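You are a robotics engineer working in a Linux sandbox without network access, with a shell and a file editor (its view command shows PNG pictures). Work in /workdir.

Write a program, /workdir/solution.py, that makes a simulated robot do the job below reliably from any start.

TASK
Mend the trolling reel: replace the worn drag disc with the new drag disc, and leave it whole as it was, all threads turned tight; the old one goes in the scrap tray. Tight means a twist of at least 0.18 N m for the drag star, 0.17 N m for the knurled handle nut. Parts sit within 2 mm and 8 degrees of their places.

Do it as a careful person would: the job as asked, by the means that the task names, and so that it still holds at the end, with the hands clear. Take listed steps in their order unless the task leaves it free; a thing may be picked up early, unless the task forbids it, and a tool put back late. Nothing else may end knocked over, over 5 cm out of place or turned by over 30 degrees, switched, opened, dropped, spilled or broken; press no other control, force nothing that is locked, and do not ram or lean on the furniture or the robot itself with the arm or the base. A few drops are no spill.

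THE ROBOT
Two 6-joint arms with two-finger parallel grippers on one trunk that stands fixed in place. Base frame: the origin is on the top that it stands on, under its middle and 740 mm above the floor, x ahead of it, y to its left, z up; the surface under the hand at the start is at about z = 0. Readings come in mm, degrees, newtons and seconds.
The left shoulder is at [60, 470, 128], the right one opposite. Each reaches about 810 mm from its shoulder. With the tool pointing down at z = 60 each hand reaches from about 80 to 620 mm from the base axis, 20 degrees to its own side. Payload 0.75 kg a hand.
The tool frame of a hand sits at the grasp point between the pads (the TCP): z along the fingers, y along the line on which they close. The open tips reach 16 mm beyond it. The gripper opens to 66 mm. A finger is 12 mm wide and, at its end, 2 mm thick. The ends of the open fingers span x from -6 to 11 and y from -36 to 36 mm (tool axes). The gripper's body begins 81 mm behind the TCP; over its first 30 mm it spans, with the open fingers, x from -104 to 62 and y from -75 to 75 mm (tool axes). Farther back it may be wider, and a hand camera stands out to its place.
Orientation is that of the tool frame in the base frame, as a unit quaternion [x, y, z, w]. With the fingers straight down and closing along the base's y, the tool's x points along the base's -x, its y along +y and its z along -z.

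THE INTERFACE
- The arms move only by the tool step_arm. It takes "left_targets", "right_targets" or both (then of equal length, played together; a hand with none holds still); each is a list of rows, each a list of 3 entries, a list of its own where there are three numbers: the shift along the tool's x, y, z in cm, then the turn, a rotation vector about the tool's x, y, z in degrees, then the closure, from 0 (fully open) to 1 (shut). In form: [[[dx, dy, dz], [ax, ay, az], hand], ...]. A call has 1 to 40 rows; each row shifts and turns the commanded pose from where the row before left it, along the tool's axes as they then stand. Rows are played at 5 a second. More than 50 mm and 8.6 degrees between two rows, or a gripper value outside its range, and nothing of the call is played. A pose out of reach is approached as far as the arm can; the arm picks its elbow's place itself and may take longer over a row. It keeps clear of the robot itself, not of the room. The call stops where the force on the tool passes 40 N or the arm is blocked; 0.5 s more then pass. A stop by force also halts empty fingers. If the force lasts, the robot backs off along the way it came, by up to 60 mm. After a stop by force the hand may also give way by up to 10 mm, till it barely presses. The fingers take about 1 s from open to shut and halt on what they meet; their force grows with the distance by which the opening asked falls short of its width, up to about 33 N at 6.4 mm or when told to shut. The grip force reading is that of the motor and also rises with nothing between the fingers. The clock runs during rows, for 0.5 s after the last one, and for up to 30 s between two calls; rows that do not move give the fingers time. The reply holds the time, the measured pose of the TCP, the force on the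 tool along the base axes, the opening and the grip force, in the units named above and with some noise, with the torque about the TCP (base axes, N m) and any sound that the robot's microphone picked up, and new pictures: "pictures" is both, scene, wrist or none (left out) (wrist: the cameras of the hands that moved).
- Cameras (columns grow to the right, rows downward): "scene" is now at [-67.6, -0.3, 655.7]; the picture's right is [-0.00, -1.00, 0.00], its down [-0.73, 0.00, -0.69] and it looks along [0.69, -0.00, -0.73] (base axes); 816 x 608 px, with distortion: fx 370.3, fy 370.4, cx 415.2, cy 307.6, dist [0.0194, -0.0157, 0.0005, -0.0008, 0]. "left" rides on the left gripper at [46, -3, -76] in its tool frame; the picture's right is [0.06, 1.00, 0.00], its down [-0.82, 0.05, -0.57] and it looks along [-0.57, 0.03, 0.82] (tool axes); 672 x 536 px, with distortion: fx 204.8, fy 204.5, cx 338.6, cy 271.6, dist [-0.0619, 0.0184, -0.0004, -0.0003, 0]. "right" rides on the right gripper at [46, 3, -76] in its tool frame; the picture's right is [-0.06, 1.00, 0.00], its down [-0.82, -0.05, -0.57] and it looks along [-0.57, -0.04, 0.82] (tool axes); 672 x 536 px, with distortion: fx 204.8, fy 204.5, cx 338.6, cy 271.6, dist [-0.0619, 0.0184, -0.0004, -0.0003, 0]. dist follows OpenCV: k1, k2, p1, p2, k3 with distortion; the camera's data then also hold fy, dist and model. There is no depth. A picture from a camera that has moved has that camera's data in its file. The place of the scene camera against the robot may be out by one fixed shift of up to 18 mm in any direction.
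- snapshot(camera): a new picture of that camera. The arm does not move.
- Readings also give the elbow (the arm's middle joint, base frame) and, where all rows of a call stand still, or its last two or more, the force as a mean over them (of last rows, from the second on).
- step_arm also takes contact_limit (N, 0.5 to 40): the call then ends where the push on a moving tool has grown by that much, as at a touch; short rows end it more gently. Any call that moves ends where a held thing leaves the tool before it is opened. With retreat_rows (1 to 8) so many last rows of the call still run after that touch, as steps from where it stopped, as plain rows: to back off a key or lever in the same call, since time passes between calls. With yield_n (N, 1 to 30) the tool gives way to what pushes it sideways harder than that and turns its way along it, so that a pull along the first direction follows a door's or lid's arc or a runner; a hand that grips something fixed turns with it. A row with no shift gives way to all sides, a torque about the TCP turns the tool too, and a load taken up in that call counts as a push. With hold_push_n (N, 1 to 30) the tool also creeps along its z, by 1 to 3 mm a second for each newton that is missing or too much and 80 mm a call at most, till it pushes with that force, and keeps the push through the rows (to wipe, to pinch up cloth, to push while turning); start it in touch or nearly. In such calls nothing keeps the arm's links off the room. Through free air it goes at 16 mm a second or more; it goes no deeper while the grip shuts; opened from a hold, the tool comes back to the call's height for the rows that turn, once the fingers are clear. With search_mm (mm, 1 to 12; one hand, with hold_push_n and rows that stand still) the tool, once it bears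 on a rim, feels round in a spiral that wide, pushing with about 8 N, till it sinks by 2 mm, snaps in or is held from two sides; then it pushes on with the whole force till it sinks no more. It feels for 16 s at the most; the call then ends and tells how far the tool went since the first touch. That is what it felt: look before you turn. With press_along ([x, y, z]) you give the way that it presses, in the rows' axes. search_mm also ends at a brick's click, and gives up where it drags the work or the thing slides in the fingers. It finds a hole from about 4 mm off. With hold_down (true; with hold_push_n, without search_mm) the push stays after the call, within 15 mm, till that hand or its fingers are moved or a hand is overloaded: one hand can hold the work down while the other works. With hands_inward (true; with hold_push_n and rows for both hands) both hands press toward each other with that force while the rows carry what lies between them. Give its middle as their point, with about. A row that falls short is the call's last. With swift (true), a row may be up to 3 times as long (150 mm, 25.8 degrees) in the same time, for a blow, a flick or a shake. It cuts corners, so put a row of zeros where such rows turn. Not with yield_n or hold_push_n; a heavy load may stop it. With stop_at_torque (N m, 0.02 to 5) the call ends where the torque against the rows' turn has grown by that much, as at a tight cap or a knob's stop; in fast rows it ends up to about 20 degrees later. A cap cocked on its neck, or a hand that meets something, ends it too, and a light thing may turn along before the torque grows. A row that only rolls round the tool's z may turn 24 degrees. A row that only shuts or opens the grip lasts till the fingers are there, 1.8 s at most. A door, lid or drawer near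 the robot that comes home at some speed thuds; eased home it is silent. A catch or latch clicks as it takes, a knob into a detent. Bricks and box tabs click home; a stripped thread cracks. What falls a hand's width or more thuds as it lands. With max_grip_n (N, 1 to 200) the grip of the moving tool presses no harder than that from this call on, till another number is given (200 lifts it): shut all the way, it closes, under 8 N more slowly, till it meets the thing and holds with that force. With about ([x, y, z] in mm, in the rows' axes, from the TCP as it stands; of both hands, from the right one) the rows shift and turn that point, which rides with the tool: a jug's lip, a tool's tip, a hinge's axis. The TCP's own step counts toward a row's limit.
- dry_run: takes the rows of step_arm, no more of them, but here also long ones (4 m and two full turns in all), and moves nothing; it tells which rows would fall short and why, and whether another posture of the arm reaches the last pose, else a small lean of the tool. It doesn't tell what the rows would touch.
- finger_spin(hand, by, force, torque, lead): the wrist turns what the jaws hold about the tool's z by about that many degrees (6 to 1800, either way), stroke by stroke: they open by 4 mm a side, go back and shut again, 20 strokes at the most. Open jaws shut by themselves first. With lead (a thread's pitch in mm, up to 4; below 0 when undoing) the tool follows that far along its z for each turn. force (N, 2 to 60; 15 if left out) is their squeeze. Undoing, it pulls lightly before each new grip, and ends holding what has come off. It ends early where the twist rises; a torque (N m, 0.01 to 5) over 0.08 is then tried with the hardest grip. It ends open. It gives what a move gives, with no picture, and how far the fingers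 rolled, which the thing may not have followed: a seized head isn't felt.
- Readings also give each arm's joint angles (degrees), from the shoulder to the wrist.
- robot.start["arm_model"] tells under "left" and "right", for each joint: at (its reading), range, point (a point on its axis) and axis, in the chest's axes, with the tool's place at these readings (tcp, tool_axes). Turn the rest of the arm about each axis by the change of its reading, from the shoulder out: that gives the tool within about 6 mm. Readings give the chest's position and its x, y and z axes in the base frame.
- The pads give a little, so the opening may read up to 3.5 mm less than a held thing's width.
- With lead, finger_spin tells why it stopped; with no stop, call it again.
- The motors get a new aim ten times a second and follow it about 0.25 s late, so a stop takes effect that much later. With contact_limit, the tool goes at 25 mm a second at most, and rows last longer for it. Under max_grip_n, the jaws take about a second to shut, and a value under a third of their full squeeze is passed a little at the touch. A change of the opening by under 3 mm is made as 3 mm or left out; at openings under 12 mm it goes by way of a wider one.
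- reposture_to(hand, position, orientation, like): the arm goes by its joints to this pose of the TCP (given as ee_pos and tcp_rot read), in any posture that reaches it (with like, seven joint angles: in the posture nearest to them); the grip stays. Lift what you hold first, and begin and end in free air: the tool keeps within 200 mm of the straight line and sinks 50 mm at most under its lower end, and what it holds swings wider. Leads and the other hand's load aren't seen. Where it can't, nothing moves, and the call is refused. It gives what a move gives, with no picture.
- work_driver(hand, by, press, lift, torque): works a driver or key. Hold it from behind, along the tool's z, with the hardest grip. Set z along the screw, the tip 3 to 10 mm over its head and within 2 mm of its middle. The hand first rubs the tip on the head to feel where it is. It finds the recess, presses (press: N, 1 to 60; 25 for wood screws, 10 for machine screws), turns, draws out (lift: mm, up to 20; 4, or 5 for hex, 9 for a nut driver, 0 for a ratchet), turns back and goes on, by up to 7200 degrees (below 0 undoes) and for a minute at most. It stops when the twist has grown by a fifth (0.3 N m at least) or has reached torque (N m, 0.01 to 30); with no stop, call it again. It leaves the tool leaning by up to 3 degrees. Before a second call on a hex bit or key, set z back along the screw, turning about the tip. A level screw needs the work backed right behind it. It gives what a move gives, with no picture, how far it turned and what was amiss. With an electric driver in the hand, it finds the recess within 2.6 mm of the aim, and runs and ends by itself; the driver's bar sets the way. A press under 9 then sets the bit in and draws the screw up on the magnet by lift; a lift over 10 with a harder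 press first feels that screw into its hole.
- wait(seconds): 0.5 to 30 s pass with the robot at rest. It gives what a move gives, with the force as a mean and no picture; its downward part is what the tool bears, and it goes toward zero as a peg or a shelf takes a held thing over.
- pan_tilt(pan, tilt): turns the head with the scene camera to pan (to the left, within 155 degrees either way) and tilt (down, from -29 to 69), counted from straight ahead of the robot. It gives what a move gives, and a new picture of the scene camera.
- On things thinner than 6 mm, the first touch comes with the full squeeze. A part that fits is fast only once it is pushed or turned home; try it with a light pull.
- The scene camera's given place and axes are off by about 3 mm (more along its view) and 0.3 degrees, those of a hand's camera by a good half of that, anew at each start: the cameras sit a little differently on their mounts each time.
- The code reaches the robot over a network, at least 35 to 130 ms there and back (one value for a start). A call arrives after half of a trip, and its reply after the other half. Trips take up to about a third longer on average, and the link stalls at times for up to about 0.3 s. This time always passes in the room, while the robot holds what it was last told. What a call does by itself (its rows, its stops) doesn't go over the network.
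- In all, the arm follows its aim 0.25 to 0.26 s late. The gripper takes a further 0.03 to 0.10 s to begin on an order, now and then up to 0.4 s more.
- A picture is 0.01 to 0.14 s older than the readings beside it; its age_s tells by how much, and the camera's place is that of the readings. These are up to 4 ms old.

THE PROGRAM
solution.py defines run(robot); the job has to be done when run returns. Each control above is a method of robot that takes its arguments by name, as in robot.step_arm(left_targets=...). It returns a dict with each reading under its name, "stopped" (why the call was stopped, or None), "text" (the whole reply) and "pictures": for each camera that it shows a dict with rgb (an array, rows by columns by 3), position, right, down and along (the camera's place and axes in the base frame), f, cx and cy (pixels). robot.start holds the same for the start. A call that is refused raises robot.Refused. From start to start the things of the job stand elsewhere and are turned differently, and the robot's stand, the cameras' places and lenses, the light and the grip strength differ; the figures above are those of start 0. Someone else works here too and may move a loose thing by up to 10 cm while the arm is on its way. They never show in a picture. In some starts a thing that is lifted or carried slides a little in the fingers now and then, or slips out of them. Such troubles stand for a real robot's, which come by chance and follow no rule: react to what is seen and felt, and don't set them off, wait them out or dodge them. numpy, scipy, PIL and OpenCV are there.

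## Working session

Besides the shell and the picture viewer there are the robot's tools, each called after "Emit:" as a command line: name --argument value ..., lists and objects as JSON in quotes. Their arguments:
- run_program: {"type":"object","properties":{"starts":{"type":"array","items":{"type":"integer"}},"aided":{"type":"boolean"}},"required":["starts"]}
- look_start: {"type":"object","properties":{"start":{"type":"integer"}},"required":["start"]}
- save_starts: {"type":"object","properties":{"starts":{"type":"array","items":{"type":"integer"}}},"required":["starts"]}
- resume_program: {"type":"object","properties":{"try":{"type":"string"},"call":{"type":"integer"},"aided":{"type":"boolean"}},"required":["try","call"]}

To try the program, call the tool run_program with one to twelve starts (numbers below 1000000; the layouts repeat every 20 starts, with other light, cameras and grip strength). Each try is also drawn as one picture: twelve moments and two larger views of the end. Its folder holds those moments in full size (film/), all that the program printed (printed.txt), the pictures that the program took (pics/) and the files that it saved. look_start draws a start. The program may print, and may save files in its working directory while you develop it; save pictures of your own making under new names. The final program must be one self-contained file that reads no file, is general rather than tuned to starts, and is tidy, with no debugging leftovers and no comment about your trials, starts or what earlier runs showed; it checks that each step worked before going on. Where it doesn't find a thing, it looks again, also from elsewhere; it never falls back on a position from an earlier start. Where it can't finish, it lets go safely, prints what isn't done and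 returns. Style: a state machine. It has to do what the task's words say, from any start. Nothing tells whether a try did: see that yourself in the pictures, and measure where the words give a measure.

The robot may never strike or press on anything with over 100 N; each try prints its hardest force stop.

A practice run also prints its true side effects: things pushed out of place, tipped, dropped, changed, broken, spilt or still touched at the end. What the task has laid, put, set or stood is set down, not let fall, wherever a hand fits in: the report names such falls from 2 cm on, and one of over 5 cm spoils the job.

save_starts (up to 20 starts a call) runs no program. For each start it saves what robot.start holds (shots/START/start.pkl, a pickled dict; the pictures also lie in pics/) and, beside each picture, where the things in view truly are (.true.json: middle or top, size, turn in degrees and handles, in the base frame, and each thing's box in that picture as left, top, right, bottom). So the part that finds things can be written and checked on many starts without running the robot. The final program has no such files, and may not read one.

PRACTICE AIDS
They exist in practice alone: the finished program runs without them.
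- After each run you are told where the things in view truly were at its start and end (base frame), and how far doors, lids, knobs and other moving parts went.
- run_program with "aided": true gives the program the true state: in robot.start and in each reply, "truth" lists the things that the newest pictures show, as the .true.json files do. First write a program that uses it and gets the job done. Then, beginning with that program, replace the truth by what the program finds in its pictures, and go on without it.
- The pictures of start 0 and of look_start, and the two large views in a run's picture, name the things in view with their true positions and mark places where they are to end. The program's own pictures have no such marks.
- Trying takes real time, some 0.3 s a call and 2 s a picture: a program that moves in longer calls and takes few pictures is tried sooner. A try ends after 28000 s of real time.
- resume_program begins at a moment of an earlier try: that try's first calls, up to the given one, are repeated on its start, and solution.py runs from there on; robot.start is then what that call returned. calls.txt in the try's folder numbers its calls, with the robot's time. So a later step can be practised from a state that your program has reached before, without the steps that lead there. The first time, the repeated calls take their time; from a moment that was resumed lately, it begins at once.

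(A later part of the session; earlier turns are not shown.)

```bash
cd /workdir && cut -c1-200 runs/062_start364/log.txt | grep -v 'reel #\|70  none\|70  0\.\|leaning none' | head -90
```

```text
== search worn disc [right] call 350 t 0
    on shaft #-1 None 
    likeliest #17 [341.1 -98.3   0. ] 70 leaning 1.53 [ 349.4 -103.9   14. ] tilt 62 yaw -152 true [344 -109 -5] yaw -95 tilt 61
    likeliest #18 [ 348.1 -101.6   15.4] 20  1.14 [ 350.3 -104.4    4.9] tilt 0 yaw -2 true [344 -109 -5] yaw -95 tilt 61
    likeliest #18 [ 348.1 -101.6   15.4] 20 askew 1.20 [ 350.  -103.5    7.7] tilt 7 yaw 1 true [344 -109 -5] yaw -95 tilt 61
    likeliest #18 [ 348.1 -101.6   15.4] 20 leaning 1.80 [ 349.  -102.3   15.2] tilt 57 yaw -147 true [344 -109 -5] yaw -95 tilt 61
    tray True [ 373.2 -159.2   -0. ] true [367 -166 0] yaw -61 tilt 0
    likeliest #19 [ 348.1 -101.6   15.4] 20  1.07 [ 349.3 -104.5    5. ] tilt 0 yaw -0 true [344 -109 -5] yaw -95 tilt 61
    likeliest #19 [ 348.1 -101.6   15.4] 20 askew 1.24 [ 348.6 -102.7    9. ] tilt 7 yaw 5 true [344 -109 -5] yaw -95 tilt 61
    tray True [ 372.5 -157.6   -0. ] true [367 -166 0] yaw -61 tilt 0
  FOUND 0.00 [ 349.  -102.3   15.2] tilt 57 yaw -147 true [344 -109 -5] yaw -95 tilt 61
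== fetch worn disc [left] call 393 t 617
  RAISED Trouble('no hand gets at the worn disc') p [303.8  -9.2  76.3] lean [ 0.1 -0.1] yaw -76.7 w 65.9 f [ 1.5 -4.9  3.8] tw -0.02
== recover worn disc [left] call 393 t 617
== search worn disc [left] call 393 t 617
    on shaft #19 None 0.72 0.50 0.34 0.33 | 0.81 0.49 0.47 0.43 true [344 -109 -5] yaw -95 tilt 61
    likeliest #37 [347.6  -0.3   0. ] 70 leaning 0.81 [401.   73.9  13.4] tilt 51 yaw -173 true [344 -109 -5] yaw -95 tilt 61
    likeliest #37 [260.6 -50.3   0. ] 70 leaning 0.53 [336.7 -74.1  17.2] tilt 61 yaw -0 true [344 -109 -5] yaw -95 tilt 61
    likeliest #37 [260.6  49.7   0. ] 70 leaning 1.28 [336.3  70.1  26.8] tilt 64 yaw 180 true [344 -109 -5] yaw -95 tilt 61
    likeliest #38 [336.3  72.8  28.1] 20  none true [344 -109 -5] yaw -95 tilt 61
    likeliest #38 [336.3  72.8  28.1] 20 askew none true [344 -109 -5] yaw -95 tilt 61
    tray False [ 372.5 -157.6   -0. ] true [367 -166 0] yaw -61 tilt 0
    likeliest #39 [336.3  72.8  28.1] 20  none true [344 -109 -5] yaw -95 tilt 61
    likeliest #39 [336.3  72.8  28.1] 20 askew none true [344 -109 -5] yaw -95 tilt 61
    tray False [ 372.5 -157.6   -0. ] true [367 -166 0] yaw -61 tilt 0
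    likeliest #39 [ 347.6 -100.3    0. ] 70 leaning 1.68 [ 349.7 -101.6   14.5] tilt 62 yaw -151 true [344 -109 -5] yaw -95 tilt 61
    likeliest #40 [348.5 -99.3  15.9] 20  none true [344 -109 -5] yaw -95 tilt 61
    likeliest #40 [348.5 -99.3  15.9] 20 askew none true [344 -109 -5] yaw -95 tilt 61
    likeliest #40 [348.5 -99.3  15.9] 20 leaning 1.23 [ 349.4 -103.1   16.1] tilt 67 yaw -151 true [344 -109 -5] yaw -95 tilt 61
    tray True [ 372.9 -157.5   -0. ] true [367 -166 0] yaw -61 tilt 0
    likeliest #41 [348.5 -99.3  15.9] 20  0.56 [350.5 -96.1   4.6] tilt 0 yaw 1 true [344 -109 -5] yaw -95 tilt 61
    likeliest #41 [348.5 -99.3  15.9] 20 askew 0.54 [349.1 -96.3   7.1] tilt 6 yaw -1 true [344 -109 -5] yaw -95 tilt 61
    likeliest #41 [348.5 -99.3  15.9] 20 leaning 1.74 [ 350.4 -102.3   14.9] tilt 62 yaw -151 true [344 -109 -5] yaw -95 tilt 61
    tray True [ 374.8 -158.8   -0. ] true [367 -166 0] yaw -61 tilt 0
  FOUND 0.00 [ 350.4 -102.3   14.9] tilt 62 yaw -151 true [344 -109 -5] yaw -95 tilt 61
== fetch worn disc [right] call 438 t 769
  RAISED Trouble('no hand gets at the worn disc') p [ 333.1 -101.9   76.2] lean [0.1 0.1] yaw 12.0 w 65.9 f [1.2 1.2 3.3] tw -0.17
== recover worn disc [right] call 438 t 769
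== search worn disc [right] call 438 t 769
    on shaft #41 None 0.73 0.37 0.34 0.33 | 0.65 0.36 0.09 0.10 true [344 -109 -5] yaw -95 tilt 61
    likeliest #59 [349.1   0.    0. ] 70 leaning 1.18 [403.6  71.7  13.5] tilt 49 yaw -179 true [344 -109 -5] yaw -95 tilt 61
    likeliest #60 [403.5  74.   15.5] 20  0.38 [402.   88.2  18.2] tilt 90 yaw -1 true [344 -109 -5] yaw -95 tilt 61
    likeliest #60 [403.5  74.   15.5] 20 askew 0.87 [401.7  88.3  18.7] tilt 95 yaw 0 true [344 -109 -5] yaw -95 tilt 61
    likeliest #60 [403.5  74.   15.5] 20 leaning 0.56 [426.7  93.   17.8] tilt 67 yaw -95 true [344 -109 -5] yaw -95 tilt 61
    tray True [ 371.9 -158.9   -0. ] true [367 -166 0] yaw -61 tilt 0
    likeliest #61 [403.5  74.   15.5] 20  0.66 [399.6  89.   28.7] tilt 90 yaw 5 true [344 -109 -5] yaw -95 tilt 61
    likeliest #61 [403.5  74.   15.5] 20 askew 0.63 [399.6  89.1  28.4] tilt 91 yaw 4 true [344 -109 -5] yaw -95 tilt 61
    likeliest #61 [403.5  74.   15.5] 20 leaning 0.87 [385.8  79.1  16.9] tilt 73 yaw -180 true [344 -109 -5] yaw -95 tilt 61
    tray False [ 371.9 -158.9   -0. ] true [367 -166 0] yaw -61 tilt 0
    likeliest #62 [328.1  63.5  27.3] 20  0.24 [328.7  69.4  28.2] tilt 90 yaw -5 true [344 -109 -5] yaw -95 tilt 61
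    likeliest #62 [328.1  63.5  27.3] 20 askew 0.34 [328.7  69.1  28.9] tilt 92 yaw -7 true [344 -109 -5] yaw -95 tilt 61
    likeliest #62 [328.1  63.5  27.3] 20 leaning 1.06 [316.3  76.6  15.5] tilt 65 yaw 180 true [344 -109 -5] yaw -95 tilt 61
    tray False [ 371.9 -158.9   -0. ] true [367 -166 0] yaw -61 tilt 0
    likeliest #63 [328.1  63.5  27.3] 20  0.33 [329.2  71.5  18.9] tilt 90 yaw 159 true [344 -109 -5] yaw -95 tilt 61
    likeliest #63 [328.1  63.5  27.3] 20 askew 0.27 [330.3  71.7  17.7] tilt 90 yaw 157 true [344 -109 -5] yaw -95 tilt 61
    likeliest #63 [328.1  63.5  27.3] 20 leaning 0.93 [319.3  72.8  28.8] tilt 69 yaw 180 true [344 -109 -5] yaw -95 tilt 61
    tray False [ 371.9 -158.9   -0. ] true [367 -166 0] yaw -61 tilt 0
    likeliest #63 [ 262.1 -150.     0. ] 70 leaning 0.86 [ 332.1 -113.8   16.6] tilt 48 yaw -148 true [344 -109 -5] yaw -95 tilt 61
    likeliest #63 [262.1 -50.    0. ] 70 leaning 0.77 [324.3 -90.5  17.3] tilt 67 yaw 46 true [344 -109 -5] yaw -95 tilt 61
    likeliest #63 [ 436.1 -150.     0. ] 70 leaning 0.91 [ 416.3 -189.3   21.2] tilt 71 yaw 28 true [344 -109 -5] yaw -95 tilt 61
    likeliest #63 [436.1 -50.    0. ] 70 leaning 0.57 [361.3 -94.8  16.3] tilt 47 yaw -136 true [344 -109 -5] yaw -95 tilt 61
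    likeliest #63 [262.1  50.    0. ] 70 leaning 1.04 [333.5  72.6  18.3] tilt 66 yaw 178 true [344 -109 -5] yaw -95 tilt 61
    likeliest #64 [333.6  75.3  19.5] 20  none true [344 -109 -5] yaw -95 tilt 61
    likeliest #64 [333.6  75.3  19.5] 20 askew none true [344 -109 -5] yaw -95 tilt 61
    tray False [ 371.9 -158.9   -0. ] true [367 -166 0] yaw -61 tilt 0
    likeliest #65 [333.6  75.3  19.5] 20  0.48 [342.8  69.2  10. ] tilt 0 yaw -3 true [344 -109 -5] yaw -95 tilt 61
    likeliest #65 [333.6  75.3  19.5] 20 askew 0.51 [342.4  69.   10.4] tilt 5 yaw -1 true [344 -109 -5] yaw -95 tilt 61
    likeliest #65 [333.6  75.3  19.5] 20 leaning 1.09 [343.9  74.3  25.7] tilt 69 yaw -180 true [344 -109 -5] yaw -95 tilt 61
    tray False [ 371.9 -158.9   -0. ] true [367 -166 0] yaw -61 tilt 0
    likeliest #66 [271.9  78.   17.2] 20  none true [344 -109 -5] yaw -95 tilt 61
    likeliest #66 [271.9  78.   17.2] 20 askew none true [344 -109 -5] yaw -95 tilt 61
    likeliest #66 [271.9  78.   17.2] 20 leaning 0.56 [276.3  71.9  25.5] tilt 51 yaw -179 true [344 -109 -5] yaw -95 tilt 61
    tray False [ 371.9 -158.9   -0. ] true [367 -166 0] yaw -61 tilt 0
    likeliest #67 [271.9  78.   17.2] 20  none true [344 -109 -5] yaw -95 tilt 61
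    likeliest #67 [271.9  78.   17.2] 20 askew none true [344 -109 -5] yaw -95 tilt 61
    tray False [ 371.9 -158.9   -0. ] true [367 -166 0] yaw -61 tilt 0
  FOUND 0.00 [343.9  74.3  25.7] tilt 69 yaw -180 true [344 -109 -5] yaw -95 tilt 61
== fetch worn disc [left] call 493 t 932
    locate #68 worn disc r 20 NONE 0.36 | 0.39 true [344 -109 -5] yaw -95 tilt 61
    locate #69 worn disc r 20 NONE 0.24 | 0.26 true [344 -109 -5] yaw -95 tilt 61
== pick_up worn disc [right] call 499 t 965
  bear above -9.4 err [-0.7 -0.8 -9.4] p [343.2  71.1  25.3] lean [-0.  14.6] yaw -89.8 w 51.8 f [-3.1 -4.8  0.8] tw 0.04
  close False [0.0] err [-0.5 -0.5 -3.5] p [343.4  71.4  31.3] lean [-0.1 14.4] yaw -89.6 w 52.2 f [2.4 4.3 0.7] tw 0.01
  RAISED Trouble('the fingers do not close on the worn disc') p [343.4  71.4  31.3] lean [-0.1 14.4] yaw -89.6 w 52.2 f [2.4 4.3 0.7] tw 0.01
== recover worn disc [right] call 510 t 980
== search worn disc [right] call 510 t 980
    on shaft #69 None 0.24 | 0.26 true [344 -109 -5] yaw -95 tilt 61
    likeliest #75 [430.9 -72.9   0. ] 70  1.05 [ 424.7 -141.    18.9] tilt 90 yaw 119 true [344 -109 -5] yaw -95 tilt 61
    likeliest #76 [ 427.3 -139.5   18.9] 20  none true [344 -109 -5] yaw -95 tilt 61
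    likeliest #76 [ 427.3 -139.5   18.9] 20 askew none true [344 -109 -5] yaw -95 tilt 61
```

```bash
cd /workdir; ls; cat b.sh; wc -l src/*.py; ls keep; ls runs | tail -5
```

```text
__pycache__
an.sh
an1.py
an10.py
an11.py
an12.py
an13.py
an2.py
an20.py
an21.py
an3.py
an30.py
an31.py
an32.py
an33.py
an34.py
an35.py
an36.py
an37.py
an38.py
an39.py
an4.py
an40.py
an41.py
an42.py
an43.py
an5.py
an6.py
an7.py
an8.py
an9.py
b.sh
base.py
cam.py
e1.py
e10.py
e11.py
e12.py
e13.py
e14.py
e15.py
e16.py
e17.py
e18.py
e19.py
e2.py
e20.py
e21.py
e22.py
e23.py
e24.py
e25.py
e26.py
e27.py
e3.py
e4.py
e5.py
e6.py
e7.py
e8.py
e9.py
ed.py
fit0.pkl
fit0.py
keep
kin.py
lg.sh
mont.py
nutres.pkl
nuts.pkl
pics
r.sh
runs
sh.py
shots
sl.sh
solution.py
src
src_v1
src_v2
src_v3
src_v4
src_v5
start0
t1.py
t2.py
t3.py
t3b.py
t3c.py
t4.py
t5.py
t6.py
t7.py
t8.py
t9.py
tw.py
v
v_layouts.txt
#!/bin/bash
cd /workdir; f=""; for x in "$@"; do f="$f src/$x.py"; done; cat src/a_head.py src/b_arm.py src/c_vision.py src/d_parts.py src/e_bench.py src/f_hands.py src/g_job.py $f > solution.py; python -m py_compile solution.py
    77 src/a_head.py
   416 src/b_arm.py
   335 src/c_vision.py
   247 src/d_parts.py
   141 src/e_bench.py
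   323 src/f_hands.py
   609 src/g_job.py
    24 src/x1.py
    17 src/x10.py
     7 src/x11.py
    25 src/x12.py
    25 src/x13.py
    27 src/x14.py
    19 src/x15.py
    15 src/x16.py
     1 src/x17.py
    20 src/x2.py
    41 src/x3.py
    13 src/x4.py
    25 src/x5.py
    25 src/x6.py
    26 src/x7.py
     9 src/x8.py
    14 src/x9.py
    68 src/x_common.py
     1 src/y_cfg.py
   125 src/z_debug.py
  2675 total
solution_034.py
solution_049.py
src_034
src_049
src_e21
src_e26
060_start363
060_start364
060_start365
061_start358
062_start364
```

```bash
cd /workdir; cat src/f_hands.py
```

```text
# ---------------------------------------------------------------- moving, looking and gripping


class Worker:
    """What the states are made of; one arm works at a time."""

    def __init__(self, robot):
        self.robot = robot
        self.arms = [Arm(robot, "left"), Arm(robot, "right")]
        self.main = self.helper = self.arm = self.bench = None
        self.margin = MARGIN

    def other(self, arm):
        return self.arms[arm is self.arms[0]]

    def shape(self):
        arm = self.arm
        points = hand_shape(arm.width)
        return np.vstack([points, arm.load.body(*arm.hold)]) if arm.load else points

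    def way(self, goal, turns):
        """Joint angles that take the hand to the goal, just clear of what lies between; or None."""
        arm, shape = self.arm, self.shape()
        start = np.r_[arm.position(), arm.attitude()]
        goal = np.r_[arm.within_reach(goal, turns, FULL_REACH - 0.002), attitude(turns)]
        floor = self.margin + (21.0 if arm.load else 56.0)
        from_post = min(self.bench.room_at_post(shape, pose[:3], pose[3:]) for pose in (start, goal))
        limits = self.margin, floor, np.clip(from_post - 2, 0, MARGIN)
        middle = arm.within_reach([250.0, (start[1] + goal[1]) / 2, CRUISE], stretch=0.9)
        middle = np.r_[middle, attitude((start[3] + goal[3]) / 2)]
        outward = start + np.r_[70 * start[:2] / length(start[:2]), np.zeros(4)]
        for corners in ([start, goal], [start, middle, goal], [start, outward, middle, goal]):
            track = [start]
            for a, b in zip(corners, corners[1:]):
                n = 3 * int(np.ceil(max(length((b - a)[:2]) / 30, length((b - a)[3:]) / 8.3, 1)))
                track += list(np.linspace(a, b, n + 1)[1:])
            heights = np.array([self.bench.least_height(shape, pose[:3], pose[3:], *limits) for pose in track])
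            heights = np.array([heights[max(0, i - 3):i + 4].max() for i in range(0, len(track), 3)])
            heights[[0, -1]] = np.maximum(heights[[0, -1]], [start[2], goal[2]])
            track = np.array(track[::3])
            along = np.r_[0, np.cumsum(np.linalg.norm(np.diff(track[:, :2], axis=0), axis=1))]
            track[:, 2] = (heights - 1.3 * abs(along - along[:, None])).max(1)
            path = arm.line([np.r_[arm.within_reach(pose[:3], pose[3:]), pose[3:]] for pose in track] + [goal])
            if path:
                return path
        return None

    def take(self, path, turns):
        self.arm.aim = attitude(turns)
        if not self.arm.follow(path):
            self.margin = WARY_MARGIN
            raise Trouble("the %s hand was stopped on its way" % self.arm.side)

    def travel(self, goal, turns):
        path = self.way(goal, turns)
        if path is None:
            raise Trouble("the %s hand finds no free way" % self.arm.side)
        self.take(path, turns)

    def hover(self, goal, yaw):
        """Go to the goal, or as near above it as there is room; beside the head's post, the hand faces ahead."""
        goal, shape = self.arm.within_reach(goal, yaw), self.shape()
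        yaw = yaw if self.bench.least_height(shape, goal, yaw, MARGIN, 0) < CEILING else 0.0
        goal[2] = max(goal[2], self.bench.least_height(shape, goal, yaw, MARGIN, 0))
        self.travel(goal, yaw)

    def visit(self, goal, yaw):
        """Go to a place to look from, if it has room and can be reached."""
        goal = self.arm.within_reach(goal, stretch=0.97)
        path = self.bench.room(self.shape(), goal, yaw) > MARGIN - 1 and self.way(goal, yaw)
        if path:
            self.take(path, yaw)
        return bool(path)

    def peer(self, spot, height, veer=0.0):
        """A picture of the spot from above, with the camera on its far side from the reel where there is room; or None."""
        arm, bearing = self.arm, self.arm.bearing(spot)
        toward = self.bench.reel.place(np.r_[CAGE, 0]) - spot * FLAT
        yaw = np.degrees(np.arctan2(toward[1], toward[0])) if 50 < length(toward) < 170 else bearing
        beyond = spot - arm.within_reach(spot * FLAT + height * UP, stretch=0.97)
        if length(beyond * FLAT) > 18:
            yaw, veer = np.degrees(np.arctan2(beyond[1], beyond[0])), veer / 3
        options = []
        for swing in range(-135, 181, 45):
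            turned = bearing + np.clip(wrap(yaw + veer + swing - bearing), -150, 150)
            goal = (spot - beyond) * FLAT - 15 * about_z(turned)[:, 0]
            goal[2] = max(height, self.bench.least_height(hand_shape(FULL_OPENING), goal, turned, self.margin, 0))
            options += [(goal[2] + abs(swing) / 2, goal, turned)] * int(goal[2] < CEILING)
        try:
            if not any(self.visit(*option[1:]) for option in sorted(options, key=lambda option: option[0])):
                return None
        except (Trouble, self.robot.Refused):
            return None
        if arm.closure > 0:
            arm.set_opening(FULL_OPENING)
        return self.look()

    def look(self, rough=False):
        """A picture from the hand; where it shows the reel well, the arm's calibration learns from it."""
        arm = self.arm
        view = arm.picture()
        if arm.width > FULL_OPENING - 1 and len(arm.calibration.shifts) < 7:
            arm.calibration.add_fingers(view, FULL_OPENING)
        free = view.free.copy()
        if arm.load:
            view.hide(arm.load.body(*arm.held()))
        seen = self.bench.reel.fit(view, arm.position(), rough)
        if seen:
            arm.calibration.add_view(arm.q, *seen)
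        view.p, view.rot = arm.calibration.camera(arm.q)
        view.free = free
        return view

    def overlook(self, pan, tilt):
        return View(self.robot.pan_tilt(pan=pan, tilt=tilt)["pictures"]["scene"])

    def rest(self):
        goal = np.array([300.0, 450.0 * np.sign(self.arm.chain.points[0, 1]), 280.0])
        p = self.arm.position()
        if abs(p[1] - goal[1]) > 40 or p[2] < 240:
            self.travel(goal, 0.0)

    def use(self, arm):
        """Let this arm work; the other one makes room, and an arm that has not seen the reel yet calibrates on it."""
        if self.arm is not arm:
            self.rest()
        self.arm = arm
        if not arm.calibrated:
            self.calibrate()

    def calibrate(self):
        arm, reel = self.arm, self.bench.reel
        outward = (arm.chain.points[0] - reel.foot) * FLAT
        outward /= length(outward)
        across, facing = np.cross(UP, outward), arm.bearing(reel.foot)
        if arm is self.main:
            stops = [(0, 0, 245, 50), (0, 0, 220, -35), (100, -30, 220, 0), (80, 70, 235, 40), (-10, 70, 220, 60),
                     (0, 0, 215, 120), (150, 40, 180, 10)]
        else:
            stops = [(130, 0, 230, 0), (160, 60, 200, -20), (160, -70, 200, 25), (220, 0, 130, 0), (150, 0, 150, 0)]
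        arm.set_opening(FULL_OPENING)
        for out, aside, height, veer in stops:
            if self.visit(reel.axis(height) + out * outward + aside * across, facing + veer):
                self.look(rough=len(arm.calibration.views) < 3)
        if len(arm.calibration.views) < 3:
            raise Trouble("the %s hand's camera does not make out the reel" % arm.side)
        if arm is self.main:
            top = tips_at(reel.axis(NUT.seat + NUT.height), facing)
            arm.set_opening(12)
            self.travel(top * FLAT + CRUISE * UP, facing)
            arm.move(top + 8 * UP, speed=50)
            if not self.feel_height(top):
                raise Trouble("the handle nut is not felt where it was seen")
            arm.move(top * FLAT + CRUISE * UP, free=False)
        arm.calibrated = True

    # ------------------------------------------------------------ choosing how to stand

    def cheapest(self, arm, options, shape, target, bound, part=None, floor=0.0):
        """Of the options (cost, attitude), the best that the arm reaches with room to spare, if it is under the bound.

        As a last resort, a hand that goes for a part may nudge the small parts around that one.
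        """
        best, small = (bound, None), [other for other in self.bench.lying if part and other in WHOLE]
        for cost, turns in sorted(options, key=lambda option: option[0]):
            if cost >= best[0]:
                break
            goal = target(turns)
            low, high = arm.yaw_range(goal)
            stretch = arm.stretch(goal + 15 * UP, turns) if low < turns[0] < high else 1.0
            if stretch < FULL_REACH - 0.002:
                room = self.bench.room(shape, goal, turns, [part], floor)
                cost += 8 * max(0.0, 14 - room) + 400 * (room <= 3) + 4000 * max(0.0, stretch - 0.972)
                if cost < best[0] and (room > 3 or self.bench.room(shape, goal, turns, [part, *small], floor) > 3):
                    above = arm.within_reach(goal + 50 * UP, turns)
                    best = (cost, turns) if arm.reaches(goal, turns) and arm.reaches(above, turns) else best
        return best

    def stance(self, arm, part, p, rot, preferred=0.0, bound=np.inf):
        """Cost and attitude of the arm's best grip on a lying part; the hand leans for room, for reach or to right it."""
        options = []
        for yaw in part.grip_yaws(rot, preferred):
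            for pitch in (0, 15, -15, 27, -27, 38, -38):
                turns = np.array([yaw, 0.0, pitch])
                skew = tilt(DOWN @ hand_axes(turns).T @ rot)
                options.append((abs(yaw - preferred) / 4 + (80 + 2 * abs(pitch)) * (pitch != 0) + 10 * max(0, skew - 62), turns))
        return self.cheapest(arm, options, hand_shape(part.opening(rot)), lambda turns: part.grip_point(p, rot, turns),
                             bound, part, part.body(p, rot)[:, 2].min())

    def release_stance(self, spot, bound, floor=0.0):
        """Cost and attitude for setting the held part down on the spot, as near to upright as the hand can lean."""
        arm = self.arm
        hold, yaw = DOWN @ arm.hold[1], arm.yaw()
        righting = np.cross(hold[:, 2] + [0, 0.3 * (tilt(hold) > 160), 0], UP)[:2]
        most = 72 if arm.load in (PLATE, STAR) and tilt(hold) > 100 else 44
        righting *= min(round(tilt(hold)), most) / max(length(righting), 1e-9)
        options = []
        for lean in [(0, 0), (0, 15), (0, -15)] + [righting * share for share in (1, 0.87, 0.7) if righting.any()]:
            rest = tilt(turn([*lean, 0]) @ hold) - max(0.0, tilt(hold) - most)
            options += [(abs(veer) / 4 + 6 * rest, np.r_[yaw + veer, lean]) for veer in range(-300, 301, 20)]
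        return self.cheapest(arm, options, hand_shape(min(FULL_OPENING, arm.grip + 16)),
                             lambda turns: self.release_point(spot, turns), bound, None, floor)

    def release_point(self, spot, turns):
        """Where the TCP lets the part go: so that it stands on the spot, unless a steep hand has to stay higher."""
        goal = self.hand_for(spot, turns)
        lowest = (GRIPPER_BODY @ hand_axes(turns)[2]).min() + goal[2]
        return goal + (10 - lowest) * UP if lowest < 0 else goal

    def best_place(self, spots, receiver):
        """Of the spots (cost, place), the best for the held part, and the hand's attitude there."""
        arm, part = self.arm, self.arm.load
        wanted = 28.0 if tilt(DOWN @ arm.hold[1]) < 45 else 60.0
        best = np.inf, None, None
        for cost, spot in sorted(spots, key=lambda entry: entry[0]):
            if cost >= best[0]:
                break
            gap = self.bench.clearance(spot[None]) - part.grips[0][2] / 2
            if gap < 7 or cost + 5 * (wanted - gap) >= best[0]:
                continue
            extra, turns = self.release_stance(spot, best[0] - cost)
            if turns is not None:
                rot = about_z(heading(hand_axes(turns) @ arm.hold[1]))
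                gap = self.bench.clearance(part.body(spot, rot) * FLAT)
                cost += extra + 5 * max(0.0, wanted - gap) if gap > 7 else np.inf
                if cost < best[0]:
                    cost += self.stance(receiver, part, spot, rot, bound=best[0] - cost + 1)[0]
                best = (cost, spot, turns) if cost < best[0] else best
        return best[1:]

    # ------------------------------------------------------------ touching and holding

    def bear_down(self, goal):
        """Lower the hand towards the goal until it does not follow any more; gives how far above the goal it then is."""
        arm = self.arm
        step = np.clip(2.5 * (arm.radius(goal) / 380) ** 1.5, 1.2, 2.5)
        for _ in range(6):
            if arm.position()[2] > goal[2] + 4:
                arm.move(goal + 2 * UP, speed=25, free=False, contact_limit=16)
            for aim in arm.position()[2] - step * np.arange(1, 6):
                before = arm.position()[2]
                arm.move(np.r_[goal[:2], aim], speed=20, free=False, still=2)
                if before - arm.position()[2] < 0.28 * step and arm.force[2] > 4:
                    return arm.position()[2] - goal[2]
            if aim < goal[2] - 8:
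                break
        return arm.position()[2] - goal[2]

    def feel_height(self, goal):
        """Touch down with the fingertips, which puts the TCP at the goal's height; tells whether it was there."""
        felt = abs(self.bear_down(goal)) < 6
        if felt:
            self.arm.calibration.add_touch(self.arm.q, goal[2])
        return felt

    def reach_down(self, goal):
        arm = self.arm
        for height, speed in ((6, 80), (0, 30)):
            if not arm.move(goal + height * UP, speed=speed):
                raise Trouble("something is in the fingers' way")
            arm.settle(goal + height * UP)
            if height:
                self.look()

    def close_on(self, part, p, rot, tolerance=2.5):
        """Shut the fingers on the part and check that they hold it."""
        arm = self.arm
        arm.set_opening(0)
        if arm.width < 3 or abs(arm.width - part.grip(rot)[2]) > tolerance:
            arm.set_opening(part.opening(rot))
            return False
        hand_p, hand_rot = arm.pose()
        x, z, _ = part.grip(rot)
        offset, axes = hand_rot.T @ (p - hand_p), hand_rot.T @ rot
        offset[1] = -(axes @ [x, 0.0, z])[1]
        arm.load, arm.grip, arm.hold = part, arm.width, (offset, squared(axes))
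        return True

    def let_go(self):
        self.arm.load = None
        self.arm.set_opening(self.arm.grip + 16)

    def inspect_load(self, view):
        """Measure how the part sits in the fingers."""
        arm = self.arm
        found = arm.load.locate(view, *arm.held(), 12, IN_HAND)
        if not found and abs(arm.grip - arm.load.grips[0][2]) > 2.5:
            found = arm.load.locate(view, *arm.held(), 26, IN_HAND)
        if found:
            hand_p, hand_rot = arm.pose()
            arm.hold = hand_rot.T @ (found[0] - hand_p), squared(hand_rot.T @ found[1])

    def holds_square(self):
        """Whether the part sits in the fingers as it should for going on the shaft."""
        arm, part = self.arm, self.arm.load
        off = arm.hold[0] - [PAD, 0.0, TIP + part.tips]
        return (tilt(DOWN @ arm.hold[1]) < 1 and abs(arm.grip - part.grips[0][2]) < 2.5
                and length(off[:2]) < (3.0 if part.turns else 6.0) and abs(off[2]) < 6)

    def hand_for(self, p, turns=None):
        """Where the TCP has to be for the held part to stand on p."""
        arm = self.arm
        axes = hand_axes(arm.aim if turns is None else turns)
        tips = block((-2, 8), (-arm.grip / 2 - 2, arm.grip / 2 + 2), (TIP - 1,))
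        lowest = (np.vstack([arm.load.body(*arm.hold), tips]) @ axes[2]).min()
        return p - np.r_[(axes @ arm.load.middle(*arm.hold))[:2], lowest]

    def comes_away(self):
        """Pull lightly on the held part; if it stays, the hand is put back."""
        arm = self.arm
        p = arm.position()
        arm.move(p + 6 * UP, free=False, still=2)
        if arm.position()[2] - p[2] > 2.2:
            return True
        arm.move(p, free=False)
        return False


def squared(hold):
    """The axes of a part in the fingers, with a tilt that is too small to be measured left out."""
    return DOWN @ about_z(heading(DOWN @ hold)) if tilt(DOWN @ hold) < 7 else hold
```

```bash
cd /workdir; cat src/g_job.py | head -330
```

```text
# ---------------------------------------------------------------- the job

HEAD_POSES = [(0, 60), (0, 45), (30, 55), (-30, 55)]
MOST_ROUNDS = 36
SURE, LIKELY = 1.3, 0.95
LEANING = [22, 45, 67]


class Job(Worker):
    """The state machine: each state is a method that returns the name of the next."""

    def __init__(self, robot):
        super().__init__(robot)
        self.part = self.last_seen = self.last_axes = self.loose = self.handed = self.reason = None
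        self.rounds = dict.fromkeys([None, WORN] + WHOLE, 0)
        self.hand_yaws, self.leads, self.fallen, self.attempts = {}, [], set(), 0
        self.inspected = self.upside_down = False

    def run(self, state="survey"):
        while state:
            try:
                state = getattr(self, state)()
            except (Trouble, self.robot.Refused) as trouble:
                self.reason = str(trouble)
                self.rounds[self.part] += 1
                state = "give_up" if state == "survey" or self.rounds[self.part] > MOST_ROUNDS else "recover"

    def survey(self):
        reel, places, leaflet = Reel.find(View(self.robot.start["pictures"]["scene"])), {}, None
        for pose in HEAD_POSES:
            reel = reel or Reel.find(self.overlook(*pose))
        if reel is None:
            raise Trouble("the reel is not to be seen")
        self.bench = Bench(reel, [arm.chain.points[0] for arm in self.arms])
        self.main, self.helper = self.arms if reel.foot[1] > 0 else self.arms[::-1]
        self.arm = self.helper
        self.rest()
        for pose in HEAD_POSES:
            view = self.overlook(*pose)
            self.bench.leaflet = self.bench.leaflet or find_leaflet(view)
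            for part, level, least in ((NEW, STAND.height, 1.25), (TRAY, 0.0, 1.0)):
                merit, p, rot = best_of(part.sight(view, np.array([300.0, 0.0, level]), 420))
                if merit > least:
                    self.bench.lay(part, np.r_[p[:2], level], rot)
            if NEW in self.bench.lying and TRAY in self.bench.lying:
                return "decide"
            self.arm = self.main
            self.rest()
        raise Trouble("the new disc or the scrap tray is not to be seen")

    def decide(self):
        fitted = self.bench.fitted
        if fitted != WHOLE[:len(fitted)]:
            self.part = fitted[-1]
            return "take_off"
        if not self.bench.in_tray(WORN):
            self.part = WORN
            return "fetch"
        if fitted != WHOLE:
            self.part = WHOLE[len(fitted)]
            return "fetch"
        return "finish" if self.inspected else "inspect"

    def route(self):
        """Where the part in the hand goes next."""
        fitted = self.bench.fitted
        if self.part is WORN:
            return "scrap" if self.scrapper() is self.arm else "hand_over"
        if self.arm is not self.main:
            return "hand_over"
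        due = self.bench.in_tray(WORN) and fitted + [self.part] == WHOLE[:len(fitted) + 1]
        return "put_on" if due and self.holds_square() else "park"

    def scrapper(self):
        tray = self.bench.lying[TRAY][0] + 40 * UP
        return self.main if self.main.stretch(tray) < max(EASY_REACH, self.helper.stretch(tray)) else self.helper

    # ------------------------------------------------------------ taking apart

    def take_off(self):
        part, bench = self.part, self.bench
        p, rot = self.loose or bench.seat(part)
        self.last_seen, self.last_axes = p, rot
        self.use(self.main)
        arm = self.arm
        yaw = arm.bearing(p) + wrap(heading(rot) - arm.bearing(p), part.period) if part.period else 0.0
        arm.set_opening(part.opening(rot))
        self.travel(tips_at(p, yaw) * FLAT + CRUISE * UP, yaw)
        view = self.look()
        if part.period:
            merit, _, seen = best_of(part.sight(view, p, 3, 0, ON_SHAFT))
            veer = wrap(heading(seen) - heading(rot), part.period) if merit > 1 else 0.0
            rot, yaw = about_z(veer) @ rot, yaw + veer
            if part is CRANK and not self.loose:
                bench.crank_yaw = heading(rot)
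        if part.turns:
            self.undo(p, rot)
        else:
            arm.aim = attitude(yaw)
            self.reach_down(part.grip_point(p, rot, yaw))
            if not self.close_on(part, p, rot):
                raise Trouble("the fingers do not close on the %s" % part.name)
        bench.fitted.pop()
        self.loose = None
        self.leads.clear()
        self.lift_off()
        return "route"

    def lift_off(self):
        if not self.arm.move(self.hand_for(self.bench.reel.axis(SHAFT_TOP + 16)), free=False):
            raise Trouble("the %s sticks on the shaft" % self.part.name)

    def undo(self, p, rot):
        """Turn the threaded part until a light pull lifts it."""
        arm, part = self.arm, self.part
        low, high = arm.yaw_range(p)
        yaw = low + (heading(rot) - low) % part.period if part.period else low
        goal = part.grip_point(p, rot, yaw)
        arm.move(goal * FLAT + CRUISE * UP, yaw)
        self.reach_down(goal)
        if not self.close_on(part, p, rot):
            raise Trouble("the fingers do not close on the %s" % part.name)
        if self.loose and self.comes_away():
            return
        for _ in range(int(part.turns * 2) + 4):
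            before = arm.yaw()
            arm.roll(high - before, (high - before) / 360)
            if self.comes_away():
                return
            sweep = arm.yaw() - before
            p = np.r_[p[:2], min(p[2] + sweep / 360, part.seat + part.turns)]
            rot = self.grip_anew(p, about_z(sweep) @ rot, 0)
        raise Trouble("the %s does not come off its thread" % part.name)

    def grip_anew(self, p, rot, end):
        """Wind the open hand back to that end of its range and grip the threaded part again; gives the part's turn."""
        arm, part = self.arm, self.part
        limit, inward = arm.yaw_range(p)[end], 1 - 2 * end

        def fitting(rot):
            return limit + inward * (inward * (heading(rot) - limit) % part.period if part.period else 0.0)

        self.last_seen = p
        self.let_go()
        rise = part.height + 5 if part.period else 6.0
        arm.lift(rise)
        arm.roll(fitting(rot) - arm.yaw())
        if part.period:
            merit, _, seen = best_of(part.sight(self.look(), p, 3, 0, ON_SHAFT))
            rot = about_z(heading(seen)) if merit > 0.8 else rot
            arm.move(part.grip_point(p, rot, fitting(rot)) + rise * UP, fitting(rot))
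        arm.move(part.grip_point(p, rot, arm.aim), speed=40)
        arm.settle(part.grip_point(p, rot, arm.aim), 0.5, 3, 0.9)
        if not self.close_on(part, p, rot):
            raise Trouble("the fingers do not close on the %s" % part.name)
        return rot

    # ------------------------------------------------------------ setting down

    def park(self):
        arm, foot = self.arm, self.bench.reel.foot
        side, distance = np.sign(arm.chain.points[0, 1]), 150 + 25 * max(0, len(self.bench.fitted) - 1)

        def cost(p):
            return (abs(length(p - foot) - distance) / 3 + max(0, 320 - arm.radius(p)) + max(0, arm.radius(p) - 470)
                    + max(0, p[0] - 330) / 2 + max(0, 130 - side * (p[1] - foot[1])))

        spots = block(range(150, 441, 12), range(-540, 541, 12), (0,))
        spots = [p for p in spots if 220 < arm.radius(p) < 560 and abs(arm.bearing(p)) < WAIST - 6]
        return self.set_aside([(cost(p), p) for p in spots if length((p - self.last_seen) * FLAT) > 25], arm)

    def hand_over(self):
        self.handed = self.part
        spots = [(max(arm.stretch(p + 30 * UP) for arm in self.arms), p)
                 for p in block(range(170, 431, 10), range(-160, 161, 10), (0,))]
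        spots = [(1000 * max(0, far - 0.92) + max(0, 260 - p[0]) / 2, p) for far, p in spots if far < 1.06]
        return self.set_aside(spots, self.other(self.arm))

    def set_aside(self, spots, receiver):
        """Set the part down on the best of the spots that is seen to be bare; where none looks so, touch has to tell."""
        arm, part = self.arm, self.part
        for tries in range(8):
            spot, turns = self.best_place(spots, receiver)
            if spot is None:
                break
            path = self.way(self.hand_for(spot + 55 * UP, turns), turns)
            if path:
                self.take(path, turns)
                view = self.look()
                self.inspect_load(view)
                view.hide(part.body(*arm.held()))
                outline = part.body(0, about_z(heading(arm.held()[1]))) * FLAT
                room = np.vstack([spot + outline * (k + 10 / part.reach) for k in np.linspace(0, 1, 8)])
                if view.is_bare(room) or tries > 3 and self.rounds[part] > 2:
                    return self.set_down(spot)
            spots = [(cost, p) for cost, p in spots if length(p - spot) > 30]
        raise Trouble("there is no free place for the %s" % part.name)

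    def set_down(self, spot):
        arm, part = self.arm, self.part
        goal = self.release_point(spot, arm.aim)
        arm.move(goal + 8 * UP, speed=100)
        if goal[2] > self.hand_for(spot)[2]:
            arm.move(goal, speed=20, free=False, contact_limit=16)
        elif self.bear_down(goal) > 9 + self.rounds[part]:
            arm.lift(30)
            raise Trouble("something is in the way under the %s" % part.name)
        arm.lift(0.3, free=False)
        p, rot = arm.held()
        self.last_seen, self.last_axes = np.r_[part.middle(p, rot)[:2], spot[2]], rot
        self.hand_yaws[part] = arm.aim[0]
        self.let_go()
        arm.lift(part.height + 20, speed=100)
        found = tilt(rot) < 20 and part.locate(self.look(), self.last_seen, about_z(heading(rot)), 15)
        if not found or self.attempts:
            return "search"
        self.bench.lay(part, np.r_[found[0][:2], spot[2]], about_z(heading(found[1])))
        return "decide"

    def find_tray(self, view):
        merit, p, rot = best_of(TRAY.sight(view, self.bench.lying[TRAY][0], 130))
        if merit > 1.0:
            self.bench.lay(TRAY, p * FLAT, about_z(heading(rot)))
        return merit > 1.0

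    def scrap(self):
        arm, bench = self.arm, self.bench
        for _ in range(4):
            middle = bench.lying[TRAY][0]
            self.hover(middle + [25, 0, 125], 0.0)
            view = self.look()
            self.inspect_load(view)
            view.hide(WORN.body(*arm.held()))
            if not self.find_tray(view):
                self.hover(middle + [0, 180 * np.sign(arm.chain.points[0, 1]), 125], 0.0)
                if not any(self.find_tray(self.overlook(*pose)) for pose in HEAD_POSES):
                    raise Trouble("the scrap tray is not to be seen")
            elif length(bench.lying[TRAY][0] - middle) < 25:
                break
            if self.scrapper() is not arm:
                return "hand_over"
        spot = bench.lying[TRAY][0] + TRAY_FLOOR * UP
        turns = self.release_stance(spot, np.inf, TRAY_FLOOR)[1]
        if turns is None:
            raise Trouble("the hand has no room over the scrap tray")
        self.travel(self.hand_for(spot + 35 * UP, turns), turns)
        state = self.set_down(spot)
        if state == "decide":
            arm.lift(50, speed=100)
            self.find_tray(self.look())
        return state

    # ------------------------------------------------------------ picking up

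    def fetch(self):
        part, bench = self.part, self.bench
        p, rot = bench.lying[part]
        if part is CRANK and tilt(rot) > 20:
            end = min(0, 180, key=lambda end: min(self.stance(arm, part, p, rot @ about_z(end))[0] for arm in self.arms))
            rot, bench.crank_yaw = rot @ about_z(end), bench.crank_yaw + end
            bench.lay(part, p, rot)
        self.last_seen, self.last_axes = part.middle(p, rot), rot
        preferred = self.hand_yaws.get(part, 0.0) + 50 * wrap(self.rounds[part], 3)
        arm = self.scrapper() if part is WORN else self.main
        cost, turns = self.stance(arm, part, p, rot, preferred)
        instead = self.stance(self.other(arm), part, p, rot, preferred, cost - 100)[1]
        if instead is not None and (turns is None or part is not self.handed):
            arm, turns = self.other(arm), instead
        if turns is None:
            raise Trouble("no hand gets at the %s" % part.name)
        self.use(arm)
        arm.set_opening(part.opening(rot))
        self.hover(part.grip_point(p, rot, turns[0]) * FLAT + (self.last_seen[2] + 78) * UP, turns[0])
        self.look_again()
        for attempt in range(3):
            p, rot = bench.lying[part]
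            turns = self.stance(arm, part, p, rot, turns[0])[1]
            if turns is None:
                raise Trouble("the %s hand does not get at the %s" % (arm.side, part.name))
            goal = part.grip_point(p, rot, turns)
            goal[2] = tips_at(part.body(p, rot)[:, 2].max() + 6, turns)[2]
            if attempt and length(turns - arm.aim) < 12:
                arm.move(arm.within_reach(goal, turns), turns)
            else:
                self.travel(goal + 25 * UP * bool(self.leads), turns)
            if self.look_again() < 4:
                return "pick_up"
        raise Trouble("the %s does not keep its place" % part.name)

    def look_again(self):
        """Bring the lying part's pose up to date; gives how far any of it has moved."""
        part = self.part
        p, rot = self.bench.lying[part]
        level = min(abs(tilt(rot) - rest) for rest in part.grips) < 1
        found = part.locate(self.look(), p, rot, 20, LEVEL if level else ASKEW)
        if found is None and self.leads:
            return 0.0
        if found is None or found[1][:, 2] @ rot[:, 2] < 0:
            raise Trouble("the %s is not where it was" % part.name)
        if level:
            found = np.r_[found[0][:2], p[2]], about_z(angles(found[1] @ rot.T)[2]) @ rot
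        self.bench.lay(part, *found)
        return length(found[0] - p)

    def pick_up(self):
        arm, part = self.arm, self.part
        p, rot = self.bench.lying[part]
        yaws = part.grip_yaws(rot, arm.aim[0])
        turns = np.r_[yaws[abs(yaws - arm.aim[0]).argmin()], arm.aim[1:]]
        goal, upright = part.grip_point(p, rot, turns), tilt(rot) < 1
        if arm.move(goal + 4 * UP, turns, speed=40, contact_limit=25):
            arm.settle(goal + 4 * UP, 0.5, 3, 1.5)
        elif self.bear_down(goal) > 6:
            raise Trouble("something is in the fingers' way")
        if upright and p[2] < 1:
            tips = goal[2] - tips_at(0, turns)[2] - 5 * abs(hand_axes(turns)[2, 0])
            if not self.feel_height(goal - (tips - part.flange) * UP):
                raise Trouble("the fingers do not get down beside the %s" % part.name)
        elif self.leads and p[2] != STAND.height:
            goal[2] += max(-4.0, self.bear_down(goal) + 0.7)
        arm.move(goal, speed=20, free=False)
        arm.settle(goal, 1.2, 2, 1.2)
        if not self.close_on(part, p, rot, 2.5 if upright else FULL_OPENING):
            raise Trouble("the fingers do not close on the %s" % part.name)
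        del self.bench.lying[part]
        if not arm.lift(35, speed=70, free=False):
            self.let_go()
            raise Trouble("the %s is caught" % part.name)
        self.inspect_load(self.look())
        self.rounds[part] += not self.holds_square()
```

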